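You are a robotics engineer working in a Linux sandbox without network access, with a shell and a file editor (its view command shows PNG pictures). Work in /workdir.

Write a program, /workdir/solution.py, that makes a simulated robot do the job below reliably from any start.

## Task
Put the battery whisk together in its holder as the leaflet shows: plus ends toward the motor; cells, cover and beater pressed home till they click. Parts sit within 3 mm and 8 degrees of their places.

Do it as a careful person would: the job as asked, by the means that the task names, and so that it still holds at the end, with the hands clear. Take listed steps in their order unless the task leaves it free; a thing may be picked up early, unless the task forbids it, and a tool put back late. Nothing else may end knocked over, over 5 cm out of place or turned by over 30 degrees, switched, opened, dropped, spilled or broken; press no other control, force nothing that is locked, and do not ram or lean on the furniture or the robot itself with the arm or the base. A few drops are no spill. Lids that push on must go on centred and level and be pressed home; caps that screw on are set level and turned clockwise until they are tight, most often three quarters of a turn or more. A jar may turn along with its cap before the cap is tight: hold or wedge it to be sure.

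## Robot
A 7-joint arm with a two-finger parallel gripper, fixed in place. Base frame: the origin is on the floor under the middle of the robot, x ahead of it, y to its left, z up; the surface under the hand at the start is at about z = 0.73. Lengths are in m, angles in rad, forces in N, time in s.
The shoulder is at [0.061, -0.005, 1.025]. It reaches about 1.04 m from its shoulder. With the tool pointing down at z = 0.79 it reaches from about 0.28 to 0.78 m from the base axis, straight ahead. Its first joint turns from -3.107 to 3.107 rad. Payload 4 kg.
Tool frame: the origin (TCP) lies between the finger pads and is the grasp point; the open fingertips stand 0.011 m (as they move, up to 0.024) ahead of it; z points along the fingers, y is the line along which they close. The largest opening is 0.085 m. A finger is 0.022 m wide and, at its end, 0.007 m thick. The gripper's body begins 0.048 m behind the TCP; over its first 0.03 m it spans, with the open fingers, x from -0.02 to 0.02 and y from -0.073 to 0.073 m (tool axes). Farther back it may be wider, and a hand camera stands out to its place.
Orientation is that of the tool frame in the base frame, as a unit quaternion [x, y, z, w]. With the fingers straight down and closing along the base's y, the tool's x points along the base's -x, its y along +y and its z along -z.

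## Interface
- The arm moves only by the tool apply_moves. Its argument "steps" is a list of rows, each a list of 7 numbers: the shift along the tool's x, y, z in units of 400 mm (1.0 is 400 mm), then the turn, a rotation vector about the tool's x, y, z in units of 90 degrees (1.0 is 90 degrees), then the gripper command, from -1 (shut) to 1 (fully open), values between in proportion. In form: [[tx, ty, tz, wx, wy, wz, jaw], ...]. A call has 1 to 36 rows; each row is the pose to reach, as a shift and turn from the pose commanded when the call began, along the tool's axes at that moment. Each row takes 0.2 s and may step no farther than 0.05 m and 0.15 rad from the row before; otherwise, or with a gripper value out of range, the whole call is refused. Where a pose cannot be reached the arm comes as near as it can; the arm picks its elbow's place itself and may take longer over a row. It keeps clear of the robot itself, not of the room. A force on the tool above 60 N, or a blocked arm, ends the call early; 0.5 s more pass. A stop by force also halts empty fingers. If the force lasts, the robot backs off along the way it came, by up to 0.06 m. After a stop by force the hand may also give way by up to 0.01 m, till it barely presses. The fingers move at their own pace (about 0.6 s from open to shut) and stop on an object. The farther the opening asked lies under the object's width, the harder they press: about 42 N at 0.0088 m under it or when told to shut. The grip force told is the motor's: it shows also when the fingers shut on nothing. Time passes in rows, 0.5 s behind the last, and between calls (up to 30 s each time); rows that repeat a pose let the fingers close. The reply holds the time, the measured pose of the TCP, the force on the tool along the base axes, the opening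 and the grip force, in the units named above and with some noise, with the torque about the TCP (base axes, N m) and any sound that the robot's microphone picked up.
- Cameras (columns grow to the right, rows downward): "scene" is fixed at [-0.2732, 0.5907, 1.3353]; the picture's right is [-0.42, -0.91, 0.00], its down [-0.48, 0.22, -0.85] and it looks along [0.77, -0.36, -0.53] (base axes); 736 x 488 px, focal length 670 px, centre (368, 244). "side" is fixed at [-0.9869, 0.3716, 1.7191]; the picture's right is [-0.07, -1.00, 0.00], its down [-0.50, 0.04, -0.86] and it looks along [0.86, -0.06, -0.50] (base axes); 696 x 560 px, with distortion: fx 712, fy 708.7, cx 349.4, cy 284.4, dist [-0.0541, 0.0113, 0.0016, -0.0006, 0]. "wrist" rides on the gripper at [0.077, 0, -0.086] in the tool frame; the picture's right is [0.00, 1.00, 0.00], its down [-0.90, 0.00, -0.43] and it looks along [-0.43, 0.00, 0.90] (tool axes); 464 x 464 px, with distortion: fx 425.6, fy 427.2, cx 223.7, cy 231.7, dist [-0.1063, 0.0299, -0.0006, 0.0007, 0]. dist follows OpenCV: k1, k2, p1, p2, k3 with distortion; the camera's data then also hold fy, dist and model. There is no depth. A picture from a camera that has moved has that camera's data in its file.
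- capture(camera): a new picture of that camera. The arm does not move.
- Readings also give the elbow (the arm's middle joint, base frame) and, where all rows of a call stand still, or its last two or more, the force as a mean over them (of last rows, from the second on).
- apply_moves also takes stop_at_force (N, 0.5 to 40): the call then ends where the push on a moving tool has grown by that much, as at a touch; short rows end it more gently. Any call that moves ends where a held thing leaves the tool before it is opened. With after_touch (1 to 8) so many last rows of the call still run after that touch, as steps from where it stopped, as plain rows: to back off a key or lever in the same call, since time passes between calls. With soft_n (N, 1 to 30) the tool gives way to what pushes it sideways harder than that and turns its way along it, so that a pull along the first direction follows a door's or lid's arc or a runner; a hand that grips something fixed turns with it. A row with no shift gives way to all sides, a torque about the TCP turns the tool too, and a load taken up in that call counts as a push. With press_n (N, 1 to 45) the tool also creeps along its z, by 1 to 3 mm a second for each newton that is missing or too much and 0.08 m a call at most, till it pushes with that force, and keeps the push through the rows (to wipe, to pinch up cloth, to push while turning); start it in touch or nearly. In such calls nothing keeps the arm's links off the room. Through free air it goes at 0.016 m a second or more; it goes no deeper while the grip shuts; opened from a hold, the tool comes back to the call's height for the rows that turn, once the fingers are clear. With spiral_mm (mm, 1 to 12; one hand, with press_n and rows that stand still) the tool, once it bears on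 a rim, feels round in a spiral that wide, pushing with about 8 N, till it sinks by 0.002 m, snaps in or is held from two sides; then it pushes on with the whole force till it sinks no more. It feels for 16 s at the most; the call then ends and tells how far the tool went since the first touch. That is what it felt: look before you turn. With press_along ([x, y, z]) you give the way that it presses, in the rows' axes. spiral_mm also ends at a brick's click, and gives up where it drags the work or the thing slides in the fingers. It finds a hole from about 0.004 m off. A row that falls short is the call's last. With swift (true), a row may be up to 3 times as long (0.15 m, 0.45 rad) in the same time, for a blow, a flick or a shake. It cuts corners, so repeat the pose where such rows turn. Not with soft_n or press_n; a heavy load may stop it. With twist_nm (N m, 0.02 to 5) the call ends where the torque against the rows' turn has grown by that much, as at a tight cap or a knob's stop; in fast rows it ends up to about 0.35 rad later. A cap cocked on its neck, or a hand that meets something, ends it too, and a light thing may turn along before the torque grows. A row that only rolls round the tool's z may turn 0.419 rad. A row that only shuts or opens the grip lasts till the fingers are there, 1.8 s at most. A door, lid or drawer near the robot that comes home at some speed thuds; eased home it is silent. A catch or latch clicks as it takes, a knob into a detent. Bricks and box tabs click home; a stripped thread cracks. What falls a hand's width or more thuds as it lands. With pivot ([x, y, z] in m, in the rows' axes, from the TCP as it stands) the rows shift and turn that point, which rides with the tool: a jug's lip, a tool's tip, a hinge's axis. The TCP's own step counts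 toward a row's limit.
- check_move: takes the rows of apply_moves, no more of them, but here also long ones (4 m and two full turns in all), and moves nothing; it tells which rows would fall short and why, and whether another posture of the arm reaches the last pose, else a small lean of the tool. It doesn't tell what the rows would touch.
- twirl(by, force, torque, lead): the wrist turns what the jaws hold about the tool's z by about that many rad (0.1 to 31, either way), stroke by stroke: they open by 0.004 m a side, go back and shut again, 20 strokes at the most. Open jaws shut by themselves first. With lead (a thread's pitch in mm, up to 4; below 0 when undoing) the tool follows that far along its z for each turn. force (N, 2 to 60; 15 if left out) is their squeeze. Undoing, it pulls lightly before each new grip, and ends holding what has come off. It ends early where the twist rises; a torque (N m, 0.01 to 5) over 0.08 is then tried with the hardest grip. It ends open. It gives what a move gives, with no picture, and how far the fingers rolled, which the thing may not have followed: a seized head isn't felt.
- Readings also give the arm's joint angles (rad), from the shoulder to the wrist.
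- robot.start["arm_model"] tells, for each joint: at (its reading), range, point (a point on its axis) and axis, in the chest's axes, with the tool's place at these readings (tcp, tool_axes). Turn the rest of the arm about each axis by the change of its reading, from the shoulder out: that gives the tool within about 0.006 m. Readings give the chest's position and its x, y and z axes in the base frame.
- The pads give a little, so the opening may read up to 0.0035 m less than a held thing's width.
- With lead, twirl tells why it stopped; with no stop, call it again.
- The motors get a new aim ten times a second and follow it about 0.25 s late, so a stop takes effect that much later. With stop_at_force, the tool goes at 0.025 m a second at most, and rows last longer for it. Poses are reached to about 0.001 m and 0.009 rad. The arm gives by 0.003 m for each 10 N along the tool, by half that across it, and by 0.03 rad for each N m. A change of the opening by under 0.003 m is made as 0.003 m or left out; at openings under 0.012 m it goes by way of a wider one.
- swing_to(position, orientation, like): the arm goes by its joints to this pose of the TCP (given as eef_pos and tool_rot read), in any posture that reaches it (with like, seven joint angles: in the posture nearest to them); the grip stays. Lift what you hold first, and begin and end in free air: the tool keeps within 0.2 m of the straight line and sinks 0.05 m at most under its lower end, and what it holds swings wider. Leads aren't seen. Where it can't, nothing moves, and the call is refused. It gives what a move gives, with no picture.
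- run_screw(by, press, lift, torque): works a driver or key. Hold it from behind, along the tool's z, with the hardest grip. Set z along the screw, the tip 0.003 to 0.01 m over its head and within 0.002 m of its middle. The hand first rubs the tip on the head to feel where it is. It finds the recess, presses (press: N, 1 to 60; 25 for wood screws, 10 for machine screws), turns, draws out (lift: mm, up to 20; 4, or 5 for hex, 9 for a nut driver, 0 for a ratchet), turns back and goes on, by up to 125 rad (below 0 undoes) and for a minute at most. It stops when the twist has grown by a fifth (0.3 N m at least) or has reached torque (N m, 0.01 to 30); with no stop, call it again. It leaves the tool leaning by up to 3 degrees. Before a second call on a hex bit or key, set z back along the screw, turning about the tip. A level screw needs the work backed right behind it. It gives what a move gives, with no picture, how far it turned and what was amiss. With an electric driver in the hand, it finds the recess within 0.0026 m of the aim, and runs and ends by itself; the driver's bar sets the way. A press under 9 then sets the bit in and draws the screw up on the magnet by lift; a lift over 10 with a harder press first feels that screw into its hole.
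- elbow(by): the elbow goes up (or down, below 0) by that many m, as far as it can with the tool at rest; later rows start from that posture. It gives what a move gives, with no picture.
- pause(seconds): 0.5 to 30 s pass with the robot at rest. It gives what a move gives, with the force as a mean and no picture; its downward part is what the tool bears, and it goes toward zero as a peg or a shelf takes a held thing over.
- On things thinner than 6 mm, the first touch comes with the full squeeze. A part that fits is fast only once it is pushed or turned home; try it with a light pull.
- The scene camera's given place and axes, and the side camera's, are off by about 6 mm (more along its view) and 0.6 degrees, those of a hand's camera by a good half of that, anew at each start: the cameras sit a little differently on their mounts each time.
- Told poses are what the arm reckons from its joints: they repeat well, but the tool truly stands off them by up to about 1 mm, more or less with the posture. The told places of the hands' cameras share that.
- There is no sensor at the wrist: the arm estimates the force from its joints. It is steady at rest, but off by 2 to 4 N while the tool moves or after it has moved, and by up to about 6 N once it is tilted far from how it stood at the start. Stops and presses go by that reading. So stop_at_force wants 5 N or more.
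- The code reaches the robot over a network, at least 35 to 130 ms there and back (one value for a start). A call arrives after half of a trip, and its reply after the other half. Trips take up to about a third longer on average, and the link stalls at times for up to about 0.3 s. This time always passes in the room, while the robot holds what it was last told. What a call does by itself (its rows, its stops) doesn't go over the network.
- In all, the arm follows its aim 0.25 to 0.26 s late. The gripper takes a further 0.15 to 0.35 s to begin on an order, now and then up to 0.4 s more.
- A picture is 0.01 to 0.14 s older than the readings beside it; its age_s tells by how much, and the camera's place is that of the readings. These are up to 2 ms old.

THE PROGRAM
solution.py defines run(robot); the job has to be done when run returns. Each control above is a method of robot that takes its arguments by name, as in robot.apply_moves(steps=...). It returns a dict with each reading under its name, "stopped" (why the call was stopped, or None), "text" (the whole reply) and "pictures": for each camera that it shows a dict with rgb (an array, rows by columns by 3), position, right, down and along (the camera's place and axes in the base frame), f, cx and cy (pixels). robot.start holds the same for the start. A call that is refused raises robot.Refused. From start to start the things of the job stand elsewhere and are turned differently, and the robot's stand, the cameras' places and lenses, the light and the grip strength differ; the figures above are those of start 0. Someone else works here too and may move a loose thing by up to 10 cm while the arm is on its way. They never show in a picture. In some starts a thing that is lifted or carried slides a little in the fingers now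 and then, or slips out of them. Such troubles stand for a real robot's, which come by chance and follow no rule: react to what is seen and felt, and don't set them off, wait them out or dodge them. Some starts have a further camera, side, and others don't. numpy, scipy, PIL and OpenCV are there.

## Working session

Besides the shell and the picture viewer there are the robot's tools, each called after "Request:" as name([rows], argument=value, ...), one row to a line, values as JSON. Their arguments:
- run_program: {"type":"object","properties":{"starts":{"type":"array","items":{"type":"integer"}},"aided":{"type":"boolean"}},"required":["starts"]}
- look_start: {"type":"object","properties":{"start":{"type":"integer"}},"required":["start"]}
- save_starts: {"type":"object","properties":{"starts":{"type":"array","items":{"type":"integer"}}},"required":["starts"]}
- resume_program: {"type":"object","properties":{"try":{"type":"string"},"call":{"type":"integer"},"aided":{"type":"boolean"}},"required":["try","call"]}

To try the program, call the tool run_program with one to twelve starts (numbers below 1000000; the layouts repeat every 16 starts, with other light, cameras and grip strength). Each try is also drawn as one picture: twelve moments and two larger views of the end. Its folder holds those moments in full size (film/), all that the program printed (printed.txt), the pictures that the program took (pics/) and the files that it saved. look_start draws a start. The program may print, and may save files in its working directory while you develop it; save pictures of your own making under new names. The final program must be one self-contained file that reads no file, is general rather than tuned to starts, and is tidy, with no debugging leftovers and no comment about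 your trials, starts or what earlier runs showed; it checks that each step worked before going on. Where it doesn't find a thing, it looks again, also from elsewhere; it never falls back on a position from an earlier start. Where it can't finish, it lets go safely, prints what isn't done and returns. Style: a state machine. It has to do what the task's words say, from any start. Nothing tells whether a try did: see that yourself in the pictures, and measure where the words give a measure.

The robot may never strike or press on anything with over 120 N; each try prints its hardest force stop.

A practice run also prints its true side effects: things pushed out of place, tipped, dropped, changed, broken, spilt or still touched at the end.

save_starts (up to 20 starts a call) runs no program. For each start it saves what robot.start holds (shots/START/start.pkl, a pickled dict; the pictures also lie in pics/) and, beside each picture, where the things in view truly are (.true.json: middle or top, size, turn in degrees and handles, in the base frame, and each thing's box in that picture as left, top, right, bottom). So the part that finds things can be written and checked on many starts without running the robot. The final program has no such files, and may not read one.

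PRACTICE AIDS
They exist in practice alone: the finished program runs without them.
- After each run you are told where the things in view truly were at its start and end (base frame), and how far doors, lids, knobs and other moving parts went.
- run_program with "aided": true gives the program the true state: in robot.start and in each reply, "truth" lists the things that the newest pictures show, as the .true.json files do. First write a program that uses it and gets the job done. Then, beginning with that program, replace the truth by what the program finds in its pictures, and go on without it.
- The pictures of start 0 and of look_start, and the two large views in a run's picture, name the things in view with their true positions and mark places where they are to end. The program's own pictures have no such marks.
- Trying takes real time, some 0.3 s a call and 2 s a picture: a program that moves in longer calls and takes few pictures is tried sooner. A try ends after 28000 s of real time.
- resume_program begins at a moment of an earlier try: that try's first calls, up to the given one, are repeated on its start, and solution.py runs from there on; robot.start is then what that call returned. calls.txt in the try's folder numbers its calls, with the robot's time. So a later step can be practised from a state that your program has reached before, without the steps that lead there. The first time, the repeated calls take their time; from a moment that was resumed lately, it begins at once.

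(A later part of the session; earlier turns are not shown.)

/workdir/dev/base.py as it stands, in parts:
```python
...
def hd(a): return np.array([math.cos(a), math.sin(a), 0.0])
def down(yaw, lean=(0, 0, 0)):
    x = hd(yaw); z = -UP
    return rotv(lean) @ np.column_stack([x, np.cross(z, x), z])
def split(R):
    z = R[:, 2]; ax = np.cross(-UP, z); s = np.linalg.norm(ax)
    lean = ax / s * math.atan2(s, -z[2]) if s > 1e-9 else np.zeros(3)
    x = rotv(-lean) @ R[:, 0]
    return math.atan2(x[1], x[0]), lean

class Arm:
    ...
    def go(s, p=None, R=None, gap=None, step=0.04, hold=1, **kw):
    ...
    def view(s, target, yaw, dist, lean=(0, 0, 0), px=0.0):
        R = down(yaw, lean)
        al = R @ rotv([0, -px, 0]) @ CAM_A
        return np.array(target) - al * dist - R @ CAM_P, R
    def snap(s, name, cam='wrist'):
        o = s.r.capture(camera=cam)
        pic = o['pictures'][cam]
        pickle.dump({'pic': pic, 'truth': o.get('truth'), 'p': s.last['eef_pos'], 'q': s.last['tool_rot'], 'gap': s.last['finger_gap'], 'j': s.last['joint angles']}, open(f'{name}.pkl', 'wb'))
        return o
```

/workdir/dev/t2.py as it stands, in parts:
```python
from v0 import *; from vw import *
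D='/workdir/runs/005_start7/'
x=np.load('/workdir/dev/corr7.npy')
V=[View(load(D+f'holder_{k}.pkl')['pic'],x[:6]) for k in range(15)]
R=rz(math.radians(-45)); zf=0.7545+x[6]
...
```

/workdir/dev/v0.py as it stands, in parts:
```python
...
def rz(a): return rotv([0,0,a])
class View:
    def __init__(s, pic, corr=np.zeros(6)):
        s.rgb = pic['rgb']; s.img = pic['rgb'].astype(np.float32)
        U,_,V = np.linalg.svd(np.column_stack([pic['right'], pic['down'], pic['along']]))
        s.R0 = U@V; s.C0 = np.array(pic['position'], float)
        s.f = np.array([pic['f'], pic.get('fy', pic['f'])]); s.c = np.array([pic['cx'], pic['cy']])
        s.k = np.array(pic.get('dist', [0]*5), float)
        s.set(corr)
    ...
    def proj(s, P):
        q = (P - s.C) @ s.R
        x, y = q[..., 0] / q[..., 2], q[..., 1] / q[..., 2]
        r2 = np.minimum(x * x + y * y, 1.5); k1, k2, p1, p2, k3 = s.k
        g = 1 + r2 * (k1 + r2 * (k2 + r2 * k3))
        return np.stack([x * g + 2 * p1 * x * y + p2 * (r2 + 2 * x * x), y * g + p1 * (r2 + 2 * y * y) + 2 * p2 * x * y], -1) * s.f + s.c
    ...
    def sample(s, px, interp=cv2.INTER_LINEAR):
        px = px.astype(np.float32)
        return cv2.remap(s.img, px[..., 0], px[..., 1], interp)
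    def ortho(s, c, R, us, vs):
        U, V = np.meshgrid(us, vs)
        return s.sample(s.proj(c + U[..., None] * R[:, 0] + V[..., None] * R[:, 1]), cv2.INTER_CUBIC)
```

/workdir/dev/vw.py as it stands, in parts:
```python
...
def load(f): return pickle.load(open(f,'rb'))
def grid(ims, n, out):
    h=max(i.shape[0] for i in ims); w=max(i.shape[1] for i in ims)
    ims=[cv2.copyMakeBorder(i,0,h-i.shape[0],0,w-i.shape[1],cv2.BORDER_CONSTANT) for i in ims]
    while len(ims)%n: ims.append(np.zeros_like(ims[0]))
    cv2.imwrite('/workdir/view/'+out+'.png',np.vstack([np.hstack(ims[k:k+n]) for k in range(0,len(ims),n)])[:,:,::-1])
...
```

View /workdir/view/o.png

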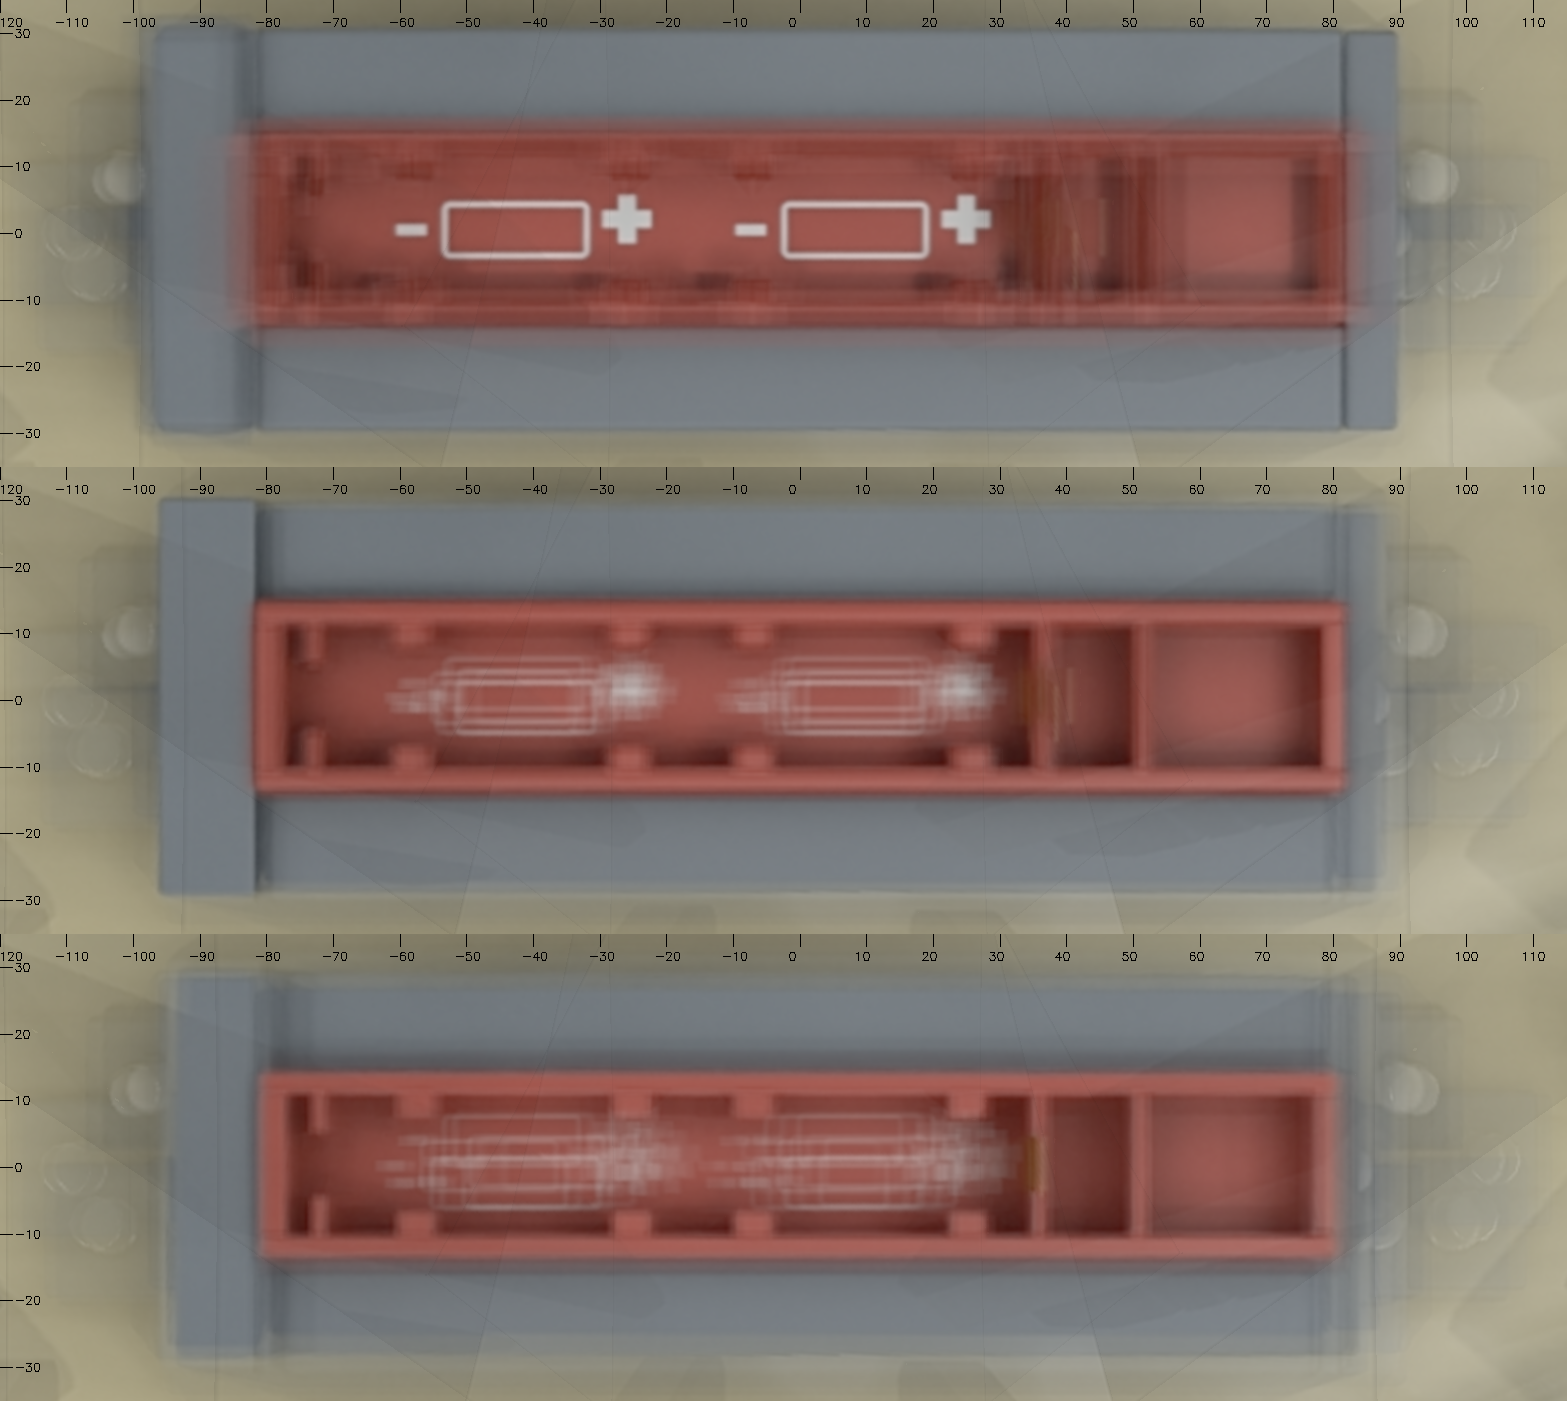

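```bash
cd /workdir; cat > dev/t3.py <<'E'
from v0 import *; from vw import *
from scipy.ndimage import gaussian_filter1d, maximum_filter
D='/workdir/runs/005_start7/'
x=np.load('/workdir/dev/corr7.npy')
V=[View(load(D+f'holder_{k}.pkl')['pic'],x[:6]) for k in range(15) if k%3]
R=rz(math.radians(-45)); zf=0.7545+x[6]; c=np.array([0.439,0.445,zf])
def section(V,c,R,axis,lat,along,zs,name,thr=0.25):
    s=0.00005; ls=np.arange(lat[0],lat[1],s*1000)/1000; al=np.linspace(along[0],along[1],12)/1000
    M=[]
    for z in zs:
        acc=0;w=0
        for v in V:
            us,vs=(ls,al) if axis=='u' else (al,ls)
            o=np.sqrt(np.maximum(v.ortho(c+R[:,2]*z/1000,R,us,vs),0))
            if axis!='u': o=o.transpose(1,0,2)
            ok=(o.sum(-1)>0).all(0); ok=gaussian_filter1d(ok*1.0,10)>0.999
            g=np.linalg.norm(gaussian_filter1d(o.mean(0),3,axis=0,order=1),axis=-1)
            acc=acc+np.sqrt(g)*ok; w=w+ok
        M.append((acc/np.maximum(w,1))**2)
    M=np.array(M); pk=(M==maximum_filter(M,size=(21,21)))&(M>thr*M.max())
    print(name,[(round(ls[j]*1000,2),round(zs[i],1),round(M[i,j]/M.max(),2)) for j,i in sorted(zip(*np.nonzero(pk)[::-1]))].__repr__().replace('np.float64','').replace('np.float32',''))
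    return M
if __name__=='__main__':
    zs=np.arange(-4,13,0.2)
    section(V,c,R,'v',(-33,33),(56,74),zs,'motor pocket v',0.15)
    section(V,c,R,'v',(-16,16),(-27,-24),zs,'rib v',0.15)
    section(V,c,R,'v',(-16,16),(-72.7,-71.7),zs,'slot rib v',0.15)
    section(V,c,R,'v',(-8,8),(-50,-35),zs,'decal v',0.15)
    section(V,c,R,'u',(-100,-50),(7.5,9.5),zs,'rear u',0.1)
    section(V,c,R,'u',(-100,-70),(-2,2),zs,'rear u mid',0.1)
    section(V,c,R,'u',(28,95),(-8,-5),zs,'front u',0.1)
    section(V,c,R,'u',(28,45),(-2,2),zs,'front mid u',0.1)
    section(V,c,R,'u',(70,95),(11.5,13.5),zs,'front wall u',0.1)
    section(V,c,R,'u',(-35,32),(8,9.5),zs,'ribs u',0.15)
    section(V,c,R,'u',(-65,32),(0,1),zs,'decal u',0.3)
E
./py dev/t3.py
```

```text
motor pocket v [((-31.75), (-2.8), (0.18)), ((-29.25), (1.8), (0.64)), ((-27.6), (12.2), (0.25)), ((-15.55), (6.6), (0.26)), ((-14.65), (-2.2), (0.64)), ((-14.5), (2.8), (0.73)), ((-13.75), (-0.6), (1.0)), ((-13.4), (6.6), (0.98)), ((-12.7), (12.8), (0.43)), ((-12.3), (2.6), (0.41)), ((-11.05), (-2.0), (0.7)), ((-10.45), (6.6), (0.76)), ((-9.95), (12.8), (0.37)), ((-9.1), (1.8), (0.42)), ((-7.6), (-3.4), (0.21)), ((-7.25), (5.2), (0.22)), ((-6.85), (12.4), (0.24)), ((-5.85), (-0.2), (0.19)), ((-5.6), (8.4), (0.2)), ((10.15), (2.8), (0.21)), ((10.8), (12.8), (0.37)), ((11.4), (6.4), (0.84)), ((11.6), (-1.0), (0.47)), ((12.5), (-3.0), (0.49)), ((12.95), (2.8), (0.35)), ((13.95), (12.8), (0.38)), ((14.35), (6.2), (0.72)), ((14.85), (-0.4), (0.64)), ((15.6), (-4.0), (0.62)), ((16.45), (11.2), (0.21)), ((16.9), (5.8), (0.25)), ((17.25), (0.6), (0.28)), ((18.25), (-1.6), (0.2)), ((26.85), (7.8), (0.17)), ((28.6), (9.2), (0.34)), ((29.5), (3.0), (0.45)), ((30.4), (1.6), (0.6))]
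rib v [((-13.85), (-0.4), (0.55)), ((-13.45), (6.8), (0.56)), ((-12.5), (12.8), (0.2)), ((-11.15), (-1.6), (0.42)), ((-10.7), (6.6), (0.32)), ((-10.1), (6.4), (0.37)), ((-9.65), (12.8), (0.19)), ((-9.15), (2.2), (0.27)), ((-8.3), (11.0), (0.17)), ((-7.75), (-2.2), (0.36)), ((-6.9), (6.6), (0.57)), ((-6.6), (12.8), (0.21)), ((-5.9), (8.4), (0.32)), ((-5.65), (2.6), (0.26)), ((-5.0), (10.2), (0.32)), ((-3.7), (6.6), (0.31)), ((-3.6), (12.8), (0.27)), ((-2.4), (9.2), (0.33)), ((-1.5), (0.2), (1.0)), ((-1.05), (5.4), (0.23)), ((-0.95), (12.2), (0.17)), ((-0.1), (3.0), (0.3)), ((0.9), (-0.2), (0.29)), ((1.3), (6.0), (0.29)), ((1.5), (10.8), (0.2)), ((2.1), (-3.6), (0.26)), ((2.4), (3.4), (0.23)), ((3.55), (5.8), (0.33)), ((3.6), (-0.2), (0.32)), ((3.7), (-3.8), (0.22)), ((3.8), (11.0), (0.17)), ((4.5), (-2.6), (0.23)), ((4.75), (8.4), (0.25)), ((5.0), (12.8), (0.17)), ((5.8), (0.4), (0.99)), ((5.9), (5.4), (0.29)), ((5.95), (11.2), (0.24)), ((7.2), (8.4), (0.39)), ((7.5), (-3.8), (0.3)), ((8.0), (6.4), (0.43)), ((8.45), (-1.4), (0.44)), ((8.85), (12.6), (0.2)), ((9.55), (2.6), (0.25)), ((10.85), (12.8), (0.22)), ((11.6), (6.4), (0.39)), ((11.8), (-1.8), (0.34)), ((12.7), (-4.0), (0.21)), ((12.95), (9.8), (0.22)), ((13.1), (2.4), (0.19)), ((13.65), (11.4), (0.26)), ((14.4), (6.6), (0.49)), ((14.8), (-0.6), (0.39)), ((15.65), (-2.8), (0.43))]
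slot rib v [((-13.95), (0.2), (0.73)), ((-13.3), (6.2), (0.81)), ((-12.45), (-4.0), (0.34)), ((-12.25), (12.8), (0.73)), ((-11.15), (-1.8), (0.64)), ((-10.25), (-4.0), (0.42)), ((-10.2), (4.6), (0.54)), ((-10.0), (10.0), (0.39)), ((-9.6), (12.8), (0.4)), ((-9.05), (9.6), (0.33)), ((-8.2), (-1.2), (0.42)), ((-7.55), (-3.4), (0.41)), ((-6.35), (-3.6), (0.18)), ((-6.2), (3.0), (0.24)), ((-4.5), (0.4), (0.46)), ((-4.4), (6.6), (0.96)), ((-2.25), (5.0), (0.2)), ((-1.4), (12.6), (0.2)), ((5.55), (6.6), (1.0)), ((5.8), (-0.2), (0.52)), ((6.55), (9.2), (0.24)), ((7.2), (-4.0), (0.3)), ((7.2), (2.6), (0.2)), ((7.5), (11.4), (0.23)), ((7.95), (0.8), (0.23)), ((8.65), (12.8), (0.36)), ((8.7), (-0.8), (0.26)), ((10.1), (9.6), (0.32)), ((10.15), (-4.0), (0.2)), ((11.15), (9.2), (0.63)), ((11.3), (5.4), (0.52)), ((12.0), (0.2), (0.51)), ((12.7), (-4.0), (0.39)), ((14.45), (6.4), (0.85)), ((15.45), (-3.6), (0.86))]
decal v [((-7.55), (11.8), (0.24)), ((-6.25), (7.6), (0.32)), ((-5.5), (5.4), (0.34)), ((-3.75), (0.2), (0.89)), ((-3.1), (9.6), (0.17)), ((-2.85), (0.2), (0.88)), ((0.25), (12.4), (0.23)), ((1.35), (9.2), (0.34)), ((3.15), (12.8), (0.16)), ((3.9), (0.2), (0.96)), ((4.85), (0.2), (1.0)), ((6.4), (-3.8), (0.32)), ((7.6), (8.8), (0.21))]
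rear u [((-99.3), (-0.8), (0.23)), ((-99.25), (9.2), (0.11)), ((-97.5), (2.6), (0.21)), ((-96.75), (10.8), (0.12)), ((-96.05), (4.6), (0.3)), ((-87.65), (-1.2), (0.11)), ((-86.6), (-3.0), (0.11)), ((-86.05), (0.0), (0.14)), ((-84.15), (1.4), (0.17)), ((-83.45), (-2.6), (0.22)), ((-82.95), (12.4), (0.22)), ((-82.3), (-0.4), (0.28)), ((-82.0), (3.0), (0.37)), ((-81.4), (6.4), (0.47)), ((-81.05), (-1.0), (0.39)), ((-80.35), (1.8), (0.3)), ((-79.3), (-2.0), (0.24)), ((-78.5), (11.2), (0.21)), ((-78.3), (0.8), (0.23)), ((-78.0), (-4.0), (0.14)), ((-77.3), (6.6), (0.96)), ((-76.85), (2.0), (0.54)), ((-76.25), (2.8), (0.52)), ((-74.95), (10.6), (0.48)), ((-74.55), (-2.4), (0.23)), ((-74.1), (2.4), (0.38)), ((-73.65), (6.6), (1.0)), ((-72.5), (-2.0), (0.17)), ((-71.95), (9.8), (0.55)), ((-71.6), (6.4), (0.68)), ((-71.55), (0.0), (0.27)), ((-71.3), (11.0), (0.51)), ((-69.95), (9.4), (0.28)), ((-69.3), (-0.4), (0.12)), ((-65.45), (-2.2), (0.11)), ((-65.05), (11.0), (0.16)), ((-63.15), (12.6), (0.22)), ((-62.65), (5.0), (0.14)), ((-62.25), (10.4), (0.18)), ((-61.15), (1.4), (0.18)), ((-60.7), (6.4), (0.51)), ((-59.75), (-3.0), (0.11)), ((-59.25), (3.0), (0.17)), ((-59.0), (10.2), (0.16)), ((-58.25), (0.4), (0.15)), ((-56.15), (10.4), (0.2)), ((-55.15), (6.4), (0.45)), ((-55.0), (0.2), (0.19)), ((-53.65), (9.8), (0.23)), ((-53.25), (1.6), (0.14)), ((-52.9), (12.8), (0.22)), ((-52.05), (9.2), (0.16)), ((-51.35), (3.4), (0.1)), ((-51.25), (9.8), (0.16)), ((-50.35), (10.6), (0.19))]
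rear u mid [((-99.7), (-0.8), (0.32)), ((-99.6), (1.6), (0.28)), ((-98.95), (6.4), (0.23)), ((-98.4), (3.2), (0.21)), ((-98.15), (7.4), (0.26)), ((-96.8), (9.6), (0.29)), ((-96.75), (-2.8), (0.12)), ((-96.05), (4.2), (0.43)), ((-94.85), (7.6), (0.23)), ((-94.1), (12.8), (0.14)), ((-93.0), (9.0), (0.15)), ((-91.1), (12.4), (0.16)), ((-91.0), (-3.8), (0.11)), ((-89.65), (-2.8), (0.11)), ((-86.55), (-0.4), (0.18)), ((-85.15), (0.6), (0.22)), ((-84.35), (1.2), (0.24)), ((-83.45), (-2.6), (0.22)), ((-82.65), (11.2), (0.38)), ((-82.3), (5.0), (0.59)), ((-81.9), (-2.8), (0.32)), ((-81.45), (6.4), (0.74)), ((-81.0), (-1.0), (0.42)), ((-80.95), (12.4), (0.16)), ((-78.85), (-4.0), (0.42)), ((-78.0), (12.2), (0.22)), ((-77.4), (6.4), (1.0)), ((-76.9), (0.4), (0.29)), ((-76.55), (-3.0), (0.21)), ((-76.5), (12.8), (0.17)), ((-76.05), (1.6), (0.21)), ((-76.0), (8.6), (0.44)), ((-74.6), (-3.0), (0.16)), ((-74.0), (9.0), (0.21)), ((-73.3), (3.2), (0.17)), ((-73.1), (9.6), (0.24)), ((-72.45), (0.6), (0.12)), ((-71.95), (10.6), (0.21)), ((-71.45), (4.6), (0.13)), ((-70.5), (11.6), (0.24))]
front u [((28.35), (10.2), (0.15)), ((28.45), (6.4), (0.4)), ((28.6), (12.4), (0.15)), ((29.4), (11.8), (0.13)), ((29.65), (-0.4), (0.3)), ((31.5), (-2.6), (0.24)), ((31.85), (11.8), (0.28)), ((33.05), (10.6), (0.25)), ((33.25), (-4.0), (0.24)), ((33.9), (3.6), (0.31)), ((34.65), (1.6), (0.23)), ((35.1), (6.4), (0.97)), ((36.9), (-1.4), (0.24)), ((37.2), (6.4), (0.79)), ((38.75), (9.4), (0.18)), ((39.0), (-3.4), (0.2)), ((39.6), (2.0), (0.21)), ((39.9), (12.4), (0.15)), ((41.2), (0.6), (0.18)), ((42.6), (12.8), (0.13)), ((42.75), (1.6), (0.14)), ((43.4), (-4.0), (0.14)), ((44.4), (11.4), (0.14)), ((44.75), (-0.2), (0.2)), ((45.4), (-3.4), (0.21)), ((45.95), (10.0), (0.13)), ((46.9), (9.2), (0.14)), ((47.3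), (-2.8), (0.29)), ((47.7), (0.8), (0.13)), ((47.9), (-3.2), (0.29)), ((48.9), (-4.0), (0.18)), ((49.95), (-1.4), (0.24)), ((49.95), (1.4), (0.26)), ((50.05), (6.4), (0.89)), ((51.7), (10.2), (0.32)), ((52.15), (6.2), (0.54)), ((53.55), (9.6), (0.21)), ((53.85), (3.2), (0.22)), ((54.85), (-3.0), (0.16)), ((55.0), (12.8), (0.16)), ((55.2), (2.0), (0.13)), ((56.4), (1.0), (0.13)), ((58.25), (-0.6), (0.14)), ((59.7), (-1.8), (0.13)), ((60.8), (-2.8), (0.11)), ((61.8), (-3.6), (0.11)), ((68.15), (12.8), (0.17)), ((71.65), (10.2), (0.14)), ((72.6), (12.8), (0.12)), ((73.7), (0.0), (0.15)), ((74.4), (2.6), (0.14)), ((75.7), (10.2), (0.29)), ((76.4), (8.8), (0.31)), ((77.1), (-2.6), (0.18)), ((77.55), (0.2), (0.26)), ((78.1), (5.4), (1.0)), ((78.85), (8.4), (0.28)), ((79.3), (12.8), (0.24)), ((79.45), (-1.2), (0.23)), ((80.2), (1.2), (0.24)), ((80.25), (-4.0), (0.35)), ((81.2), (5.2), (0.3)), ((81.85), (-0.4), (0.33)), ((82.3), (2.4), (0.42)), ((82.45), (10.2), (0.2)), ((82.9), (12.8), (0.2)), ((83.3), (9.0), (0.21)), ((83.8), (1.2), (0.17)), ((84.85), (12.8), (0.31)), ((85.45), (0.0), (0.13)), ((85.85), (11.4), (0.21)), ((86.2), (-0.6), (0.13)), ((87.0), (-1.2), (0.12)), ((88.75), (-2.4), (0.17)), ((88.9), (7.4), (0.1)), ((89.35), (0.4), (0.21)), ((89.85), (6.2), (0.19)), ((90.5), (-3.8), (0.27)), ((90.9), (4.6), (0.25)), ((91.1), (12.2), (0.23)), ((92.3), (2.8), (0.14)), ((93.35), (-2.6), (0.11)), ((93.5), (1.8), (0.21)), ((94.1), (1.8), (0.21)), ((94.65), (5.8), (0.12))]
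front mid u [((28.3), (3.6), (0.24)), ((28.5), (0.0), (0.43)), ((28.85), (10.6), (0.12)), ((29.35), (5.6), (0.19)), ((29.55), (-3.8), (0.22)), ((29.65), (10.0), (0.11)), ((29.95), (2.4), (0.18)), ((29.95), (12.8), (0.14)), ((30.2), (-2.4), (0.21)), ((30.75), (9.0), (0.13)), ((31.2), (12.6), (0.26)), ((31.85), (6.2), (0.14)), ((31.95), (3.4), (0.16)), ((32.45), (-2.2), (0.16)), ((32.6), (12.8), (0.42)), ((33.25), (5.8), (0.22)), ((33.95), (4.2), (0.22)), ((34.3), (10.4), (1.0)), ((34.35), (1.0), (0.22)), ((35.85), (4.0), (0.31)), ((36.7), (-1.6), (0.21)), ((38.2), (1.8), (0.2)), ((39.05), (-2.0), (0.16)), ((39.3), (5.0), (0.16)), ((39.8), (-4.0), (0.16)), ((39.85), (12.4), (0.13)), ((40.8), (3.6), (0.14)), ((41.8), (10.8), (0.1)), ((42.35), (2.2), (0.14)), ((42.55), (10.0), (0.1)), ((42.65), (12.8), (0.15)), ((43.6), (12.0), (0.15)), ((44.65), (11.2), (0.13)), ((44.7), (0.0), (0.24))]
front wall u [((70.25), (-4.0), (0.13)), ((70.95), (0.8), (0.11)), ((71.1), (12.8), (0.16)), ((71.8), (-0.2), (0.11)), ((72.15), (12.8), (0.2)), ((72.5), (-4.0), (0.12)), ((72.75), (-0.4), (0.12)), ((73.3), (-3.6), (0.11)), ((74.5), (11.2), (0.2)), ((74.7), (-2.2), (0.2)), ((76.15), (12.8), (0.57)), ((76.9), (-4.0), (0.38)), ((79.0), (-2.8), (0.22)), ((79.2), (12.8), (0.24)), ((80.0), (1.2), (0.48)), ((81.2), (6.2), (0.96)), ((81.9), (-0.4), (0.94)), ((82.2), (10.2), (0.78)), ((82.35), (2.4), (0.81)), ((82.65), (12.8), (0.79)), ((83.05), (9.2), (0.6)), ((83.8), (1.4), (0.28)), ((83.9), (8.6), (0.59)), ((84.15), (-3.6), (0.25)), ((84.8), (12.4), (0.54)), ((85.25), (0.4), (0.25)), ((85.45), (7.4), (0.27)), ((86.25), (10.0), (0.5)), ((87.45), (10.8), (0.54)), ((89.3), (0.4), (1.0)), ((89.8), (6.0), (0.49)), ((90.4), (-3.6), (0.36)), ((91.15), (12.8), (0.35)), ((91.7), (-1.4), (0.34)), ((92.3),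 (2.6), (0.29)), ((93.1), (-2.4), (0.26)), ((93.15), (2.0), (0.29)), ((93.2), (8.0), (0.18)), ((94.2), (1.8), (0.39)), ((94.3), (4.8), (0.21)), ((94.45), (-3.2), (0.22)), ((94.6), (11.2), (0.53))]
ribs u [((-28.35), (0.4), (0.21)), ((-28.2), (6.6), (0.61)), ((-27.0), (11.2), (0.2)), ((-22.75), (-0.2), (0.17)), ((-22.65), (6.4), (0.51)), ((-9.8), (-0.2), (0.22)), ((-9.8), (6.4), (0.58)), ((-4.5), (-0.6), (0.18)), ((-4.2), (6.2), (0.49)), ((20.2), (9.4), (0.2)), ((21.5), (12.8), (0.18)), ((22.75), (6.6), (0.65)), ((22.95), (-0.4), (0.24)), ((24.85), (10.6), (0.22)), ((28.35), (6.4), (1.0)), ((28.7), (0.6), (0.15)), ((30.8), (-1.6), (0.23)), ((31.7), (11.8), (0.26))]
decal u [((-60.65), (0.0), (0.71)), ((-55.95), (0.0), (0.78)), ((-54.8), (2.6), (0.39)), ((-53.85), (0.2), (0.75)), ((-52.8), (-0.2), (0.79)), ((-32.55), (0.0), (0.9)), ((-31.55), (0.0), (0.9)), ((-29.2), (10.4), (0.3)), ((-29.05), (2.6), (0.32)), ((-27.4), (0.0), (0.86)), ((-24.6), (-0.2), (0.81)), ((-9.8), (0.0), (0.93)), ((-5.1), (-0.2), (1.0)), ((-2.9), (0.0), (0.97)), ((-1.95), (0.0), (0.99)), ((18.35), (-0.2), (0.92)), ((19.35), (0.0), (0.87)), ((20.5), (3.2), (0.32)), ((23.2), (7.2), (0.3)), ((23.55), (-0.2), (0.73)), ((25.25), (10.6), (0.35)), ((26.3), (-0.2), (0.74))]
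```

```bash
cd /workdir; mkdir -p src; cat > src/a_geom.py <<'E'
import math
from collections import namedtuple

import cv2
import numpy as np
from scipy.spatial import ConvexHull
from scipy.spatial.transform import Rotation

MM = 0.001
DEG = math.pi / 180
EX, EY, EZ = np.eye(3)


# ---------------------------------------------------------------- rigid poses

def turn(vector):
    return cv2.Rodrigues(np.asarray(vector, float))[0]


def turn_vector(rotation):
    return Rotation.from_matrix(rotation).as_rotvec()


def pose(place=(0, 0, 0), rotation=np.eye(3)):
    out = np.eye(4)
    out[:3, :3], out[:3, 3] = rotation, place
    return out


def spin(vector):
    return pose(rotation=turn(vector))


def inverse(t):
    return pose(-t[:3, :3].T @ t[:3, 3], t[:3, :3].T)


def carry(t, points):
    return np.asarray(points, float) @ t[:3, :3].T + t[:3, 3]


def shifted(t, by):
    return pose(t[:3, 3] + by, t[:3, :3])


def nudged(t, step):
    """The pose shifted by step[:3] and turned about its own origin by step[3:], in outer axes."""
    return pose(t[:3, 3] + step[:3], turn(step[3:6]) @ t[:3, :3])


def apart(a, b):
    """The step that nudges pose b onto pose a."""
    return np.concatenate([a[:3, 3] - b[:3, 3], turn_vector(a[:3, :3] @ b[:3, :3].T)])


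def unit(v):
    return v / np.maximum(np.linalg.norm(v, axis=-1, keepdims=True), 1e-12)


def wrap(angle):
    return (angle + math.pi) % (2 * math.pi) - math.pi


def heading(v):
    return math.atan2(v[1], v[0])


def bearing(angle):
    return np.array([math.cos(angle), math.sin(angle), 0.0])


def between(a, b):
    """The shortest turn vector that takes direction a to direction b."""
    axis = np.cross(a, b)
    return unit(axis) * math.atan2(np.linalg.norm(axis), np.dot(a, b))


def pointing_down(yaw, lean=(0, 0, 0)):
    x = bearing(yaw)
    return turn(lean) @ np.column_stack([x, np.cross(-EZ, x), -EZ])


def yaw_and_lean(rotation):
    lean = between(-EZ, rotation[:, 2])
    return heading(turn(-lean) @ rotation[:, 0]), lean


# --------------------------------------------------------------------- shapes

class Solid:
    """A convex solid, given by its corners in mm."""

    def __init__(self, corners, paint, outlined=True):
        self.corners = np.asarray(corners, float) * MM
        self.paint, self.outlined = paint, outlined
        hull = ConvexHull(self.corners)
        self.triangles, self.normals = self.corners[hull.simplices], hull.equations[:, :3]
        keep = np.unique(np.round(hull.equations, 6) + 0.0, axis=0, return_index=True)[1]
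        self.planes = hull.equations[keep]
        self.edges = []
        for i, neighbours in enumerate(hull.neighbors):
            for k, j in enumerate(neighbours):
                if i < j and self.normals[i] @ self.normals[j] < 0.9999:
                    a, b = np.delete(self.triangles[i], k, axis=0)
                    self.edges.append((a, b, self.normals[i], self.normals[j]))

    def depth(self, points):
        """How far the points lie outside (below zero: inside)."""
        return (points @ self.planes[:, :3].T + self.planes[:, 3]).max(-1)


def box(xs, ys, zs, paint, outlined=True):
    return Solid([(x, y, z) for x in xs for y in ys for z in zs], paint, outlined)


def lathe(axis, profile, paint, centre=(0, 0, 0), outlined=True, sides=24):
    """A round solid about the given axis; profile lists (place along it, radius)."""
    angles = np.arange(sides) * 2 * math.pi / sides
    corners = [np.roll([s, r * math.cos(a), r * math.sin(a)], axis) + centre for s, r in profile for a in angles]
    return Solid(corners, paint, outlined)


class Shape:
    """Convex solids, with sample points along their edges and on their faces."""

    def __init__(self, solids, spacing=1.5 * MM):
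        self.solids = solids
        self.corners = np.vstack([s.corners for s in solids])
        self.planes = np.vstack([s.planes for s in solids])
        self.firsts = np.cumsum([0] + [len(s.planes) for s in solids[:-1]])
        rows = []
        for solid in solids:
            for a, b, n1, n2 in solid.edges if solid.outlined else ():
                count = max(1, round(np.linalg.norm(b - a) / spacing))
                points = a + np.outer((np.arange(count) + 0.5) / count, b - a)
                for other in solids:
                    if other is not solid and other.paint == solid.paint:
                        for m, n in ((n1, n2), (n2, n1)):
                            points = points[other.depth(points + 4e-5 * m - 2e-5 * n) > 0]
                rows += [np.concatenate([p, unit(b - a), n1, n2, [np.linalg.norm(b - a) / count]]) for p in points]
        rows = np.array(rows).reshape(-1, 13)
        self.points, self.tangents, self.n1, self.n2 = (rows[:, k:k + 3] for k in (0, 3, 6, 9))
        self.lengths = rows[:, 12]
        self.creased = (self.n1 * self.n2).sum(1) < math.cos(32 * DEG)
        self.skin, self.skin_normals, self.skin_paints = self._sample_faces(spacing)

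    def _sample_faces(self, spacing):
        triangles = np.vstack([s.triangles for s in self.solids])
        normals = np.vstack([s.normals for s in self.solids])
        paints = np.concatenate([[s.paint] * len(s.normals) for s in self.solids])
        a, b, c = triangles.transpose(1, 0, 2)
        areas = np.cumsum(np.linalg.norm(np.cross(b - a, c - a), axis=1) / 2)
        k = np.arange(int(areas[-1] / spacing ** 2))
        face = np.searchsorted(areas, (k + 0.5) * spacing ** 2)
        s, t = np.sqrt(k * 0.7548777 % 1)[:, None], (k * 0.5698403 % 1)[:, None]
        points = a[face] * (1 - s) + s * (b[face] * (1 - t) + c[face] * t)
        bare = self.depth(points + 1e-4 * normals[face]) > 0
        return points[bare], normals[face][bare], paints[face][bare]

    def depth(self, points):
        heights = points @ self.planes[:, :3].T + self.planes[:, 3]
        return np.maximum.reduceat(heights, self.firsts, axis=-1).min(-1)

    def hides(self, points, eye, swell=-5e-5):
        """Whether the shape stands between each point and the eye."""
        height = points @ self.planes[:, :3].T + self.planes[:, 3] - swell
        slope = (eye - points) @ self.planes[:, :3].T
        t = -height / np.where(np.abs(slope) < 1e-12, 1e-12, slope)
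        enter = np.maximum.reduceat(np.where(slope < 0, t, 0), self.firsts, axis=1)
        leave = np.minimum.reduceat(np.where(slope >= 0, t, 1), self.firsts, axis=1)
        return (np.maximum(enter, 0) < np.minimum(leave, 1)).any(1)

    def outline(self, eye):
        """Indices of the edge points that show from the eye."""
        ray = eye - self.points
        front1, front2 = (ray * self.n1).sum(1) > 0, (ray * self.n2).sum(1) > 0
        index = np.nonzero(np.where(self.creased, front1 | front2, front1 != front2))[0]
        return index[~self.hides(self.points[index], eye)]

    def facing(self, eye):
        """Indices of the face points that show from the eye, and how squarely."""
        square = (unit(eye - self.skin) * self.skin_normals).sum(1)
        index = np.nonzero(square > 0.15)[0]
        index = index[~self.hides(self.skin[index], eye)]
        return index, square[index]
E
cat > dev/t4.py <<'E'
exec(open('/workdir/src/a_geom.py').read())
from v0 import View; from vw import *
np.set_printoptions(precision=2, suppress=True, linewidth=160)
from scipy.optimize import least_squares
from scipy.ndimage import gaussian_filter1d
OPP=np.array([[1/3,1/3,1/3],[1,-1,0],[.5,.5,-1]],np.float32)
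def measure(v,sh,T,reach,occ=()):
    eye=carry(inverse(T),v.C); i=sh.outline(eye); P=carry(T,sh.points[i])
    px=v.proj(P); t=unit(v.proj(P+sh.tangents[i]@T[:3,:3].T*1e-3)-px); n=np.column_stack([-t[:,1],t[:,0]])
    ok=(px>8).all(1)&(px<456).all(1); i,px,t,n=i[ok],px[ok],t[ok],n[ok]
    s=np.arange(-reach-3,reach+3.01,0.25)
    if len(i)==0: return i,px,n,np.zeros(0)
    prof=sum(v.sample(px[:,None]+s[None,:,None]*n[:,None]+k*t[:,None],cv2.INTER_CUBIC) for k in (-1.5,0,1.5))/3@OPP.T
    g=np.linalg.norm(gaussian_filter1d(prof,2.5,axis=1,order=1),axis=-1)*4
    pk=(g[:,1:-1]>g[:,:-2])&(g[:,1:-1]>=g[:,2:])&(np.abs(s[1:-1])<=reach)
    sc=np.where(pk,np.sqrt(g[:,1:-1])*np.exp(-(s[1:-1]/reach)**2),0); j=sc.argmax(1)+1; r=np.arange(len(j))
    a,b,c=g[r,j-1],g[r,j],g[r,j+1]; off=s[j]+0.25*0.5*(a-c)/np.minimum(a-2*b+c,-1e-6)
    w=(sc.max(1)>0)*np.clip((b-1.5)/6,0,1)
    return i,px+off[:,None]*n,n,w
def fitdims(V,make,dims,T,free=(0,1,2,5),reaches=(6,4,3,2,1.5,1.5),show=None,crop=None):
    names=list(dims); d0=np.array([dims[k] for k in names],float); dd=d0.copy()
    for it,reach in enumerate(reaches):
        sh=make(**dict(zip(names,dd)))
        # derivative of edge points by dims, by nearest corner interpolation
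        J=[]
        for k in range(len(dd)):
            e=dd.copy(); e[k]+=0.01; s2=make(**dict(zip(names,e)))
            from scipy.spatial import cKDTree
            A=np.hstack([s2.points,np.abs(s2.tangents)*1e-3]); B=np.hstack([sh.points,np.abs(sh.tangents)*1e-3])
            dist,jj=cKDTree(A).query(B); D=(s2.points[jj]-sh.points); D[np.linalg.norm(D,axis=1)>5e-5]=0
            J.append(D/0.01)
        J=np.array(J).reshape(len(dd),len(sh.points),3)
        M=[measure(v,sh,T,reach) for v in V]
        def res(x):
            st=np.zeros(6); st[list(free)]=x[:len(free)]*1e-3; e=x[len(free):]
            P=carry(nudged(T,st),sh.points+np.tensordot(e,J,1))
            return np.concatenate([((v.proj(P[i])-q)*n).sum(1)*np.sqrt(w) for v,(i,q,n,w) in zip(V,M)]+[(dd+e-d0)*(0.5 if it>1 else 30)])
        r=least_squares(res,np.zeros(len(free)+len(dd)),loss='cauchy',f_scale=reach/5)
        st=np.zeros(6); st[list(free)]=r.x[:len(free)]*1e-3; T=nudged(T,st); dd=dd+r.x[len(free):]
    print(show,T[:3,3]*1000,np.degrees(turn_vector(T[:3,:3])),{k:round(float(x),2) for k,x in zip(names,dd)},'med',np.median(np.abs(r.fun)))
    sh=make(**dict(zip(names,dd)))
    return T,sh
def overlay(v,items,size=110,k=3,centre=None):
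    c=v.proj(centre if centre is not None else items[0][1][:3,3]); x0,y0=np.clip((c-size/2).astype(int),0,464-size)
    im=up(gam(v.rgb[y0:y0+size,x0:x0+size]),k).copy()
    for sh,T in items:
        i=sh.outline(carry(inverse(T),v.C))
        for p in v.proj(carry(T,sh.points[i])):
            q=((p-[x0,y0]+0.5)*k-0.5); cv2.circle(im,(int(q[0]*16),int(q[1]*16)),12,(0,255,0),-1,cv2.LINE_AA,4)
    return im
if __name__=='__main__':
    D='/workdir/runs/005_start7/'; x=np.load('/workdir/dev/corr7.npy'); ZT=0.73-0.005
    L=lambda n:[View(load(D+f'{n}_{k}.pkl')['pic'],x[:6]) for k in range(5)]
    ims=[]
    def contact(w,t,h,sz,sl,r0,r1): return Shape([box((-t/2,t/2),(-w/2,w/2),(0,h),'brass'),lathe(0,[(t/2,r0),(t/2+sl,r1)],'steel',(0,0,sz))],0.001)
    V=L('contact')
    for yaw in (170,):
        T,sh=fitdims(V,contact,dict(w=19,t=3,h=16,sz=7,sl=5,r0=4,r1=2.5),pose([0.564+0.0025,0.168-0.0004,ZT],turn(EZ*yaw*DEG)),show='contact')
    ims+=[overlay(v,[(sh,T)]) for v in V]
    def block(w,t,h,r,hb,r2,hc): return Shape([box((-t/2,t/2),(-w/2,w/2),(0,h),'black'),lathe(2,[(h,r),(hc,r),(hb,r2)],'white')],0.001)
    V=L('block'); T,sh=fitdims(V,block,dict(w=20,t=12,h=14,r=4,hb=24,r2=3,hc=22),pose([0.573,0.352,ZT],turn(EZ*68*DEG)),show='block')
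    ims+=[overlay(v,[(sh,T)]) for v in V]
    def motor(w,h,wf,a,b,c,r,hs):
        o=[(sy*wf/2,h/2+sz*h/2) for sy in (-1,1) for sz in (-1,1)]+[(sy*w/2,h/2+sz*hs/2) for sy in (-1,1) for sz in (-1,1)]
        return Shape([Solid([(x,y,z) for x in (a,b) for y,z in o],'steel'),Solid([(x,y,z) for x in (-12.5,a) for y,z in o],'white'),lathe(0,[(b,r),(c,r)],'steel',(0,0,h/2))],0.001)
    V=L('motor'); T,sh=fitdims(V,motor,dict(w=20,h=15,wf=13,a=-7.5,b=12.5,c=31,r=1,hs=5),pose(np.array([0.542,0.258,ZT])-0.0095*bearing(-8*DEG),turn(EZ*-8*DEG)),show='motor')
    ims+=[overlay(v,[(sh,T)],165,2) for v in V]
    def cell(r,a,b,c,rn): return Shape([lathe(0,[(-25,r),(a,r)],'blue'),lathe(0,[(a,r),(b,r)],'white'),lathe(0,[(b,rn),(c,rn)],'steel')],0.001)
    V=L('cell'); T,sh=fitdims(V,cell,dict(r=7.1,a=11,b=23.5,c=25,rn=2.5),pose([0.489,0.311,ZT+0.0071],turn(EZ*-21*DEG)),show='cell')
    ims+=[overlay(v,[(sh,T)],165,2) for v in V]
    grid(ims,5,'o')
E
./py dev/t4.py
```

```text
contact [566.63 167.97 725.34] [  0.     0.   170.13] {'w': 19.12, 't': 3.07, 'h': 14.25, 'sz': 5.64, 'sl': 4.45, 'r0': 3.36, 'r1': 2.9} med 0.3525937061840369
block [573.3  352.65 725.12] [ 0.    0.   68.15] {'w': 20.15, 't': 12.05, 'h': 13.82, 'r': 4.06, 'hb': 23.87, 'r2': 3.19, 'hc': 20.62} med 0.19126112961626943
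motor [532.13 260.21 726.71] [  0.    0.  -14.2] {'w': 20.04, 'h': 12.47, 'wf': 10.84, 'a': -7.16, 'b': 12.03, 'c': 31.08, 'r': 0.04, 'hs': 6.63} med 0.24982814553293514
cell [490.21 311.88 731.37] [  0.     0.   -20.86] {'r': 6.76, 'a': 10.55, 'b': 21.86, 'c': 24.16, 'rn': 2.33} med 0.22912106872956867
```

View /workdir/view/o.png

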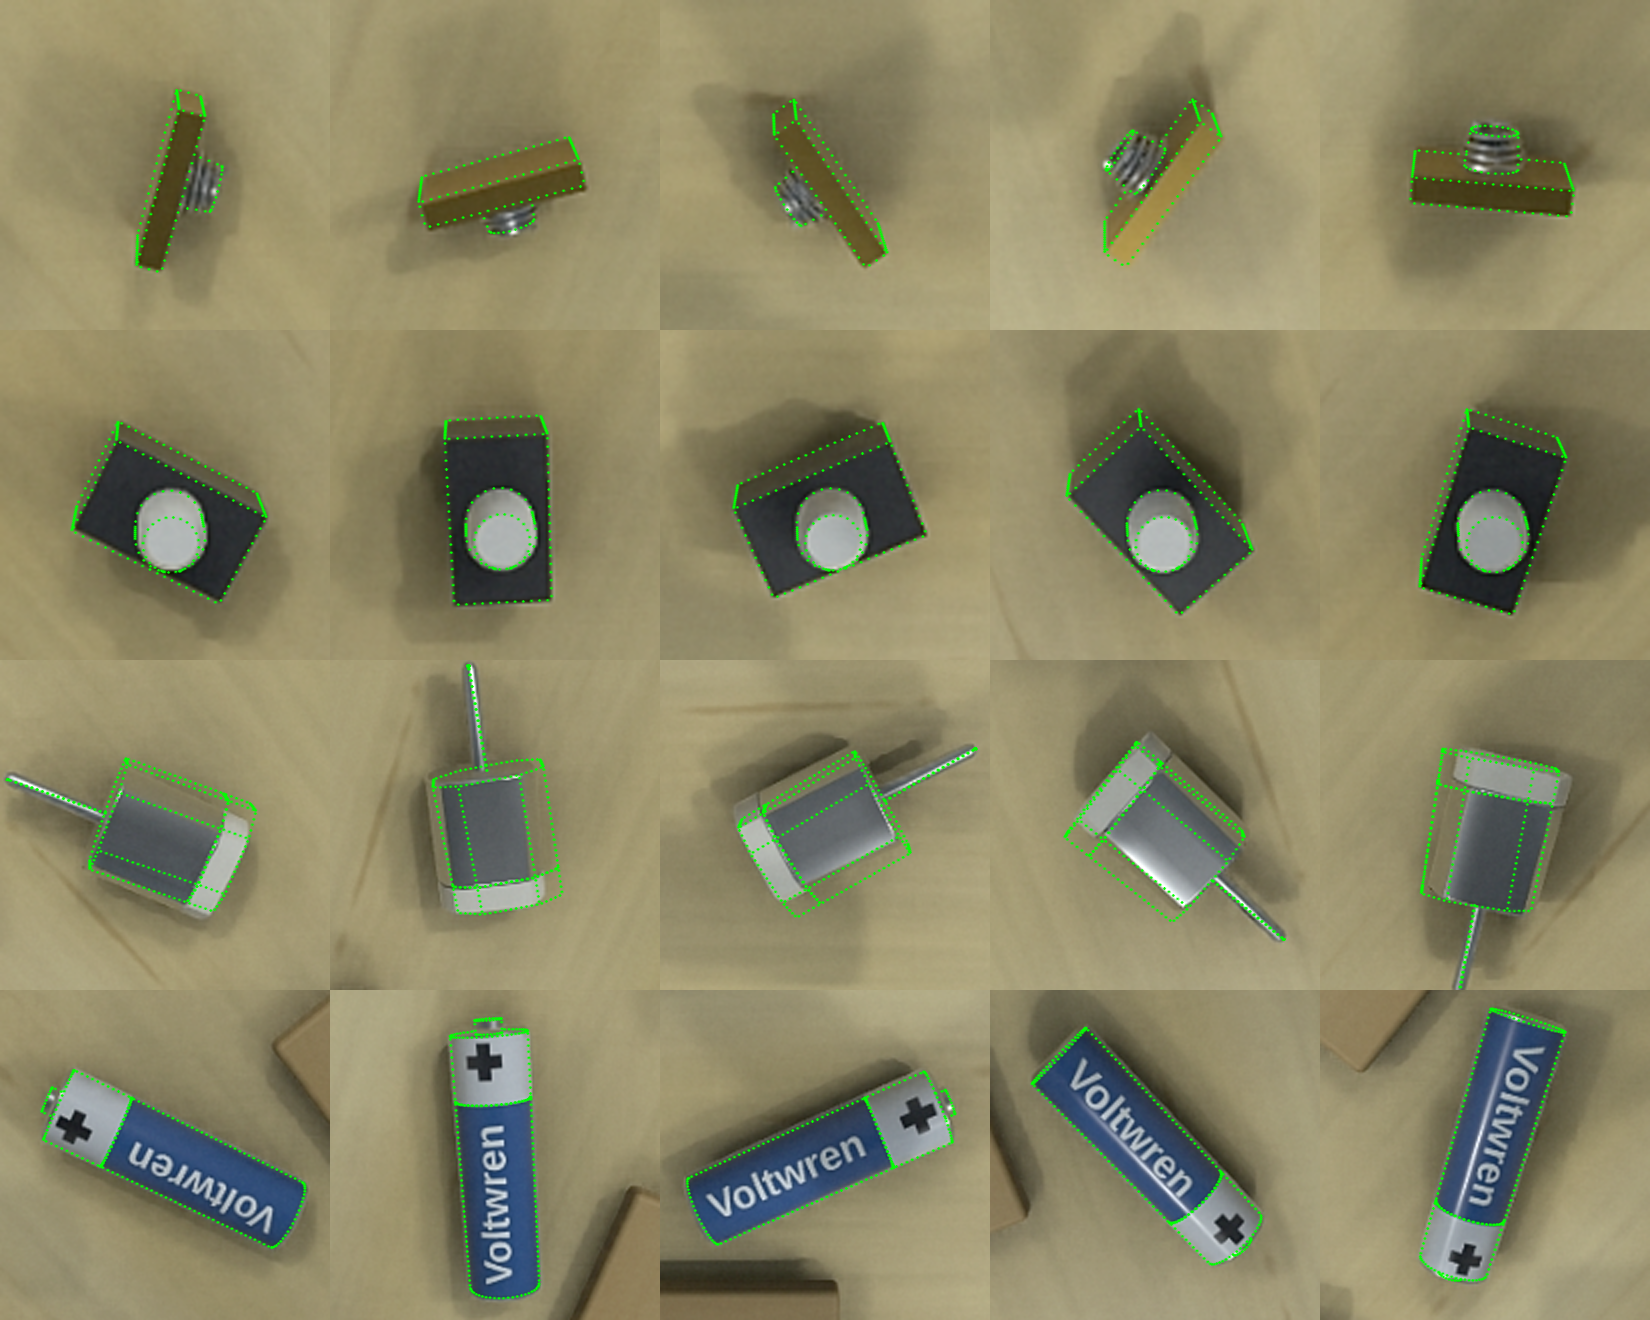

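```bash
cd /workdir; cat > dev/e4.py <<'E'
def run(robot):
    a = Arm(robot)
    T = robot.start['truth']
    g = lambda n: [t for t in T if t['name'] == n]
    sh = g('whisk shell')[0]; c = np.array(sh['centre']); yaw = math.radians(sh['yaw']); u = hd(yaw); v = hd(yaw + math.pi / 2)
    o = a.go([0.66, 0.24, 0.80], down(2.2))
    for gp in (0.085, 0.06, 0.04, 0.028, 0.02, 0.014, 0.0):
        o = a.go(gap=gp, hold=5); print(gp, o['finger_gap'], o['finger_force']); a.snap(f'fing_{int(gp*1000)}')
    a.go(gap=0.014, hold=3)
    a.go([0.66, 0.24, 0.760]); 
    for k in range(14):
        o = a.go([0.66, 0.24, 0.758 - k * 0.0006], hold=3); print('touch', a.p[2], o['eef_pos'], o['ft_force'], o['moment'])
    a.go([0.66, 0.24, 0.82], gap=0.085)
    print('small moves')
    for k in range(8):
        o = a.go(a.p + [0.0002, 0, 0], hold=2); print(a.p, o['eef_pos'], o['ft_force'])
    for k in range(8):
        o = a.go(a.p - [0.0002, 0, 0], hold=2); print(a.p, o['eef_pos'], o['ft_force'])
    for name in ('spring contact', 'motor', 'beater', 'switch block', 'whisk shell'):
        t = np.array(g(name)[0]['centre']); k = 0
        if name == 'beater': t = t - 0.035 * hd(math.radians(-38))
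        for dy in (-10, 80, 170, 260):
            if name == 'beater' and dy == 80: dy = 215
            a.go([a.p[0], a.p[1], max(a.p[2], 0.85)])
            yy = yaw + math.radians(dy)
            p, R = a.view(t, yy, 0.15 if name != 'whisk shell' else 0.2, lean=hd(yy + math.pi / 2) * 0.35, px=0.1)
            p[2] = max(p[2], 0.785)
            a.go(p + [0, 0, 0.06], R)
            o = a.go(p, R); print(name, dy, p, o['joint angles'])
            a.snap(f'{name.split()[-1]}_{k}'); k += 1
    a.go([a.p[0], a.p[1], 0.9])
E
cat dev/base.py dev/e4.py > solution.py
```

```text
(no output)
```

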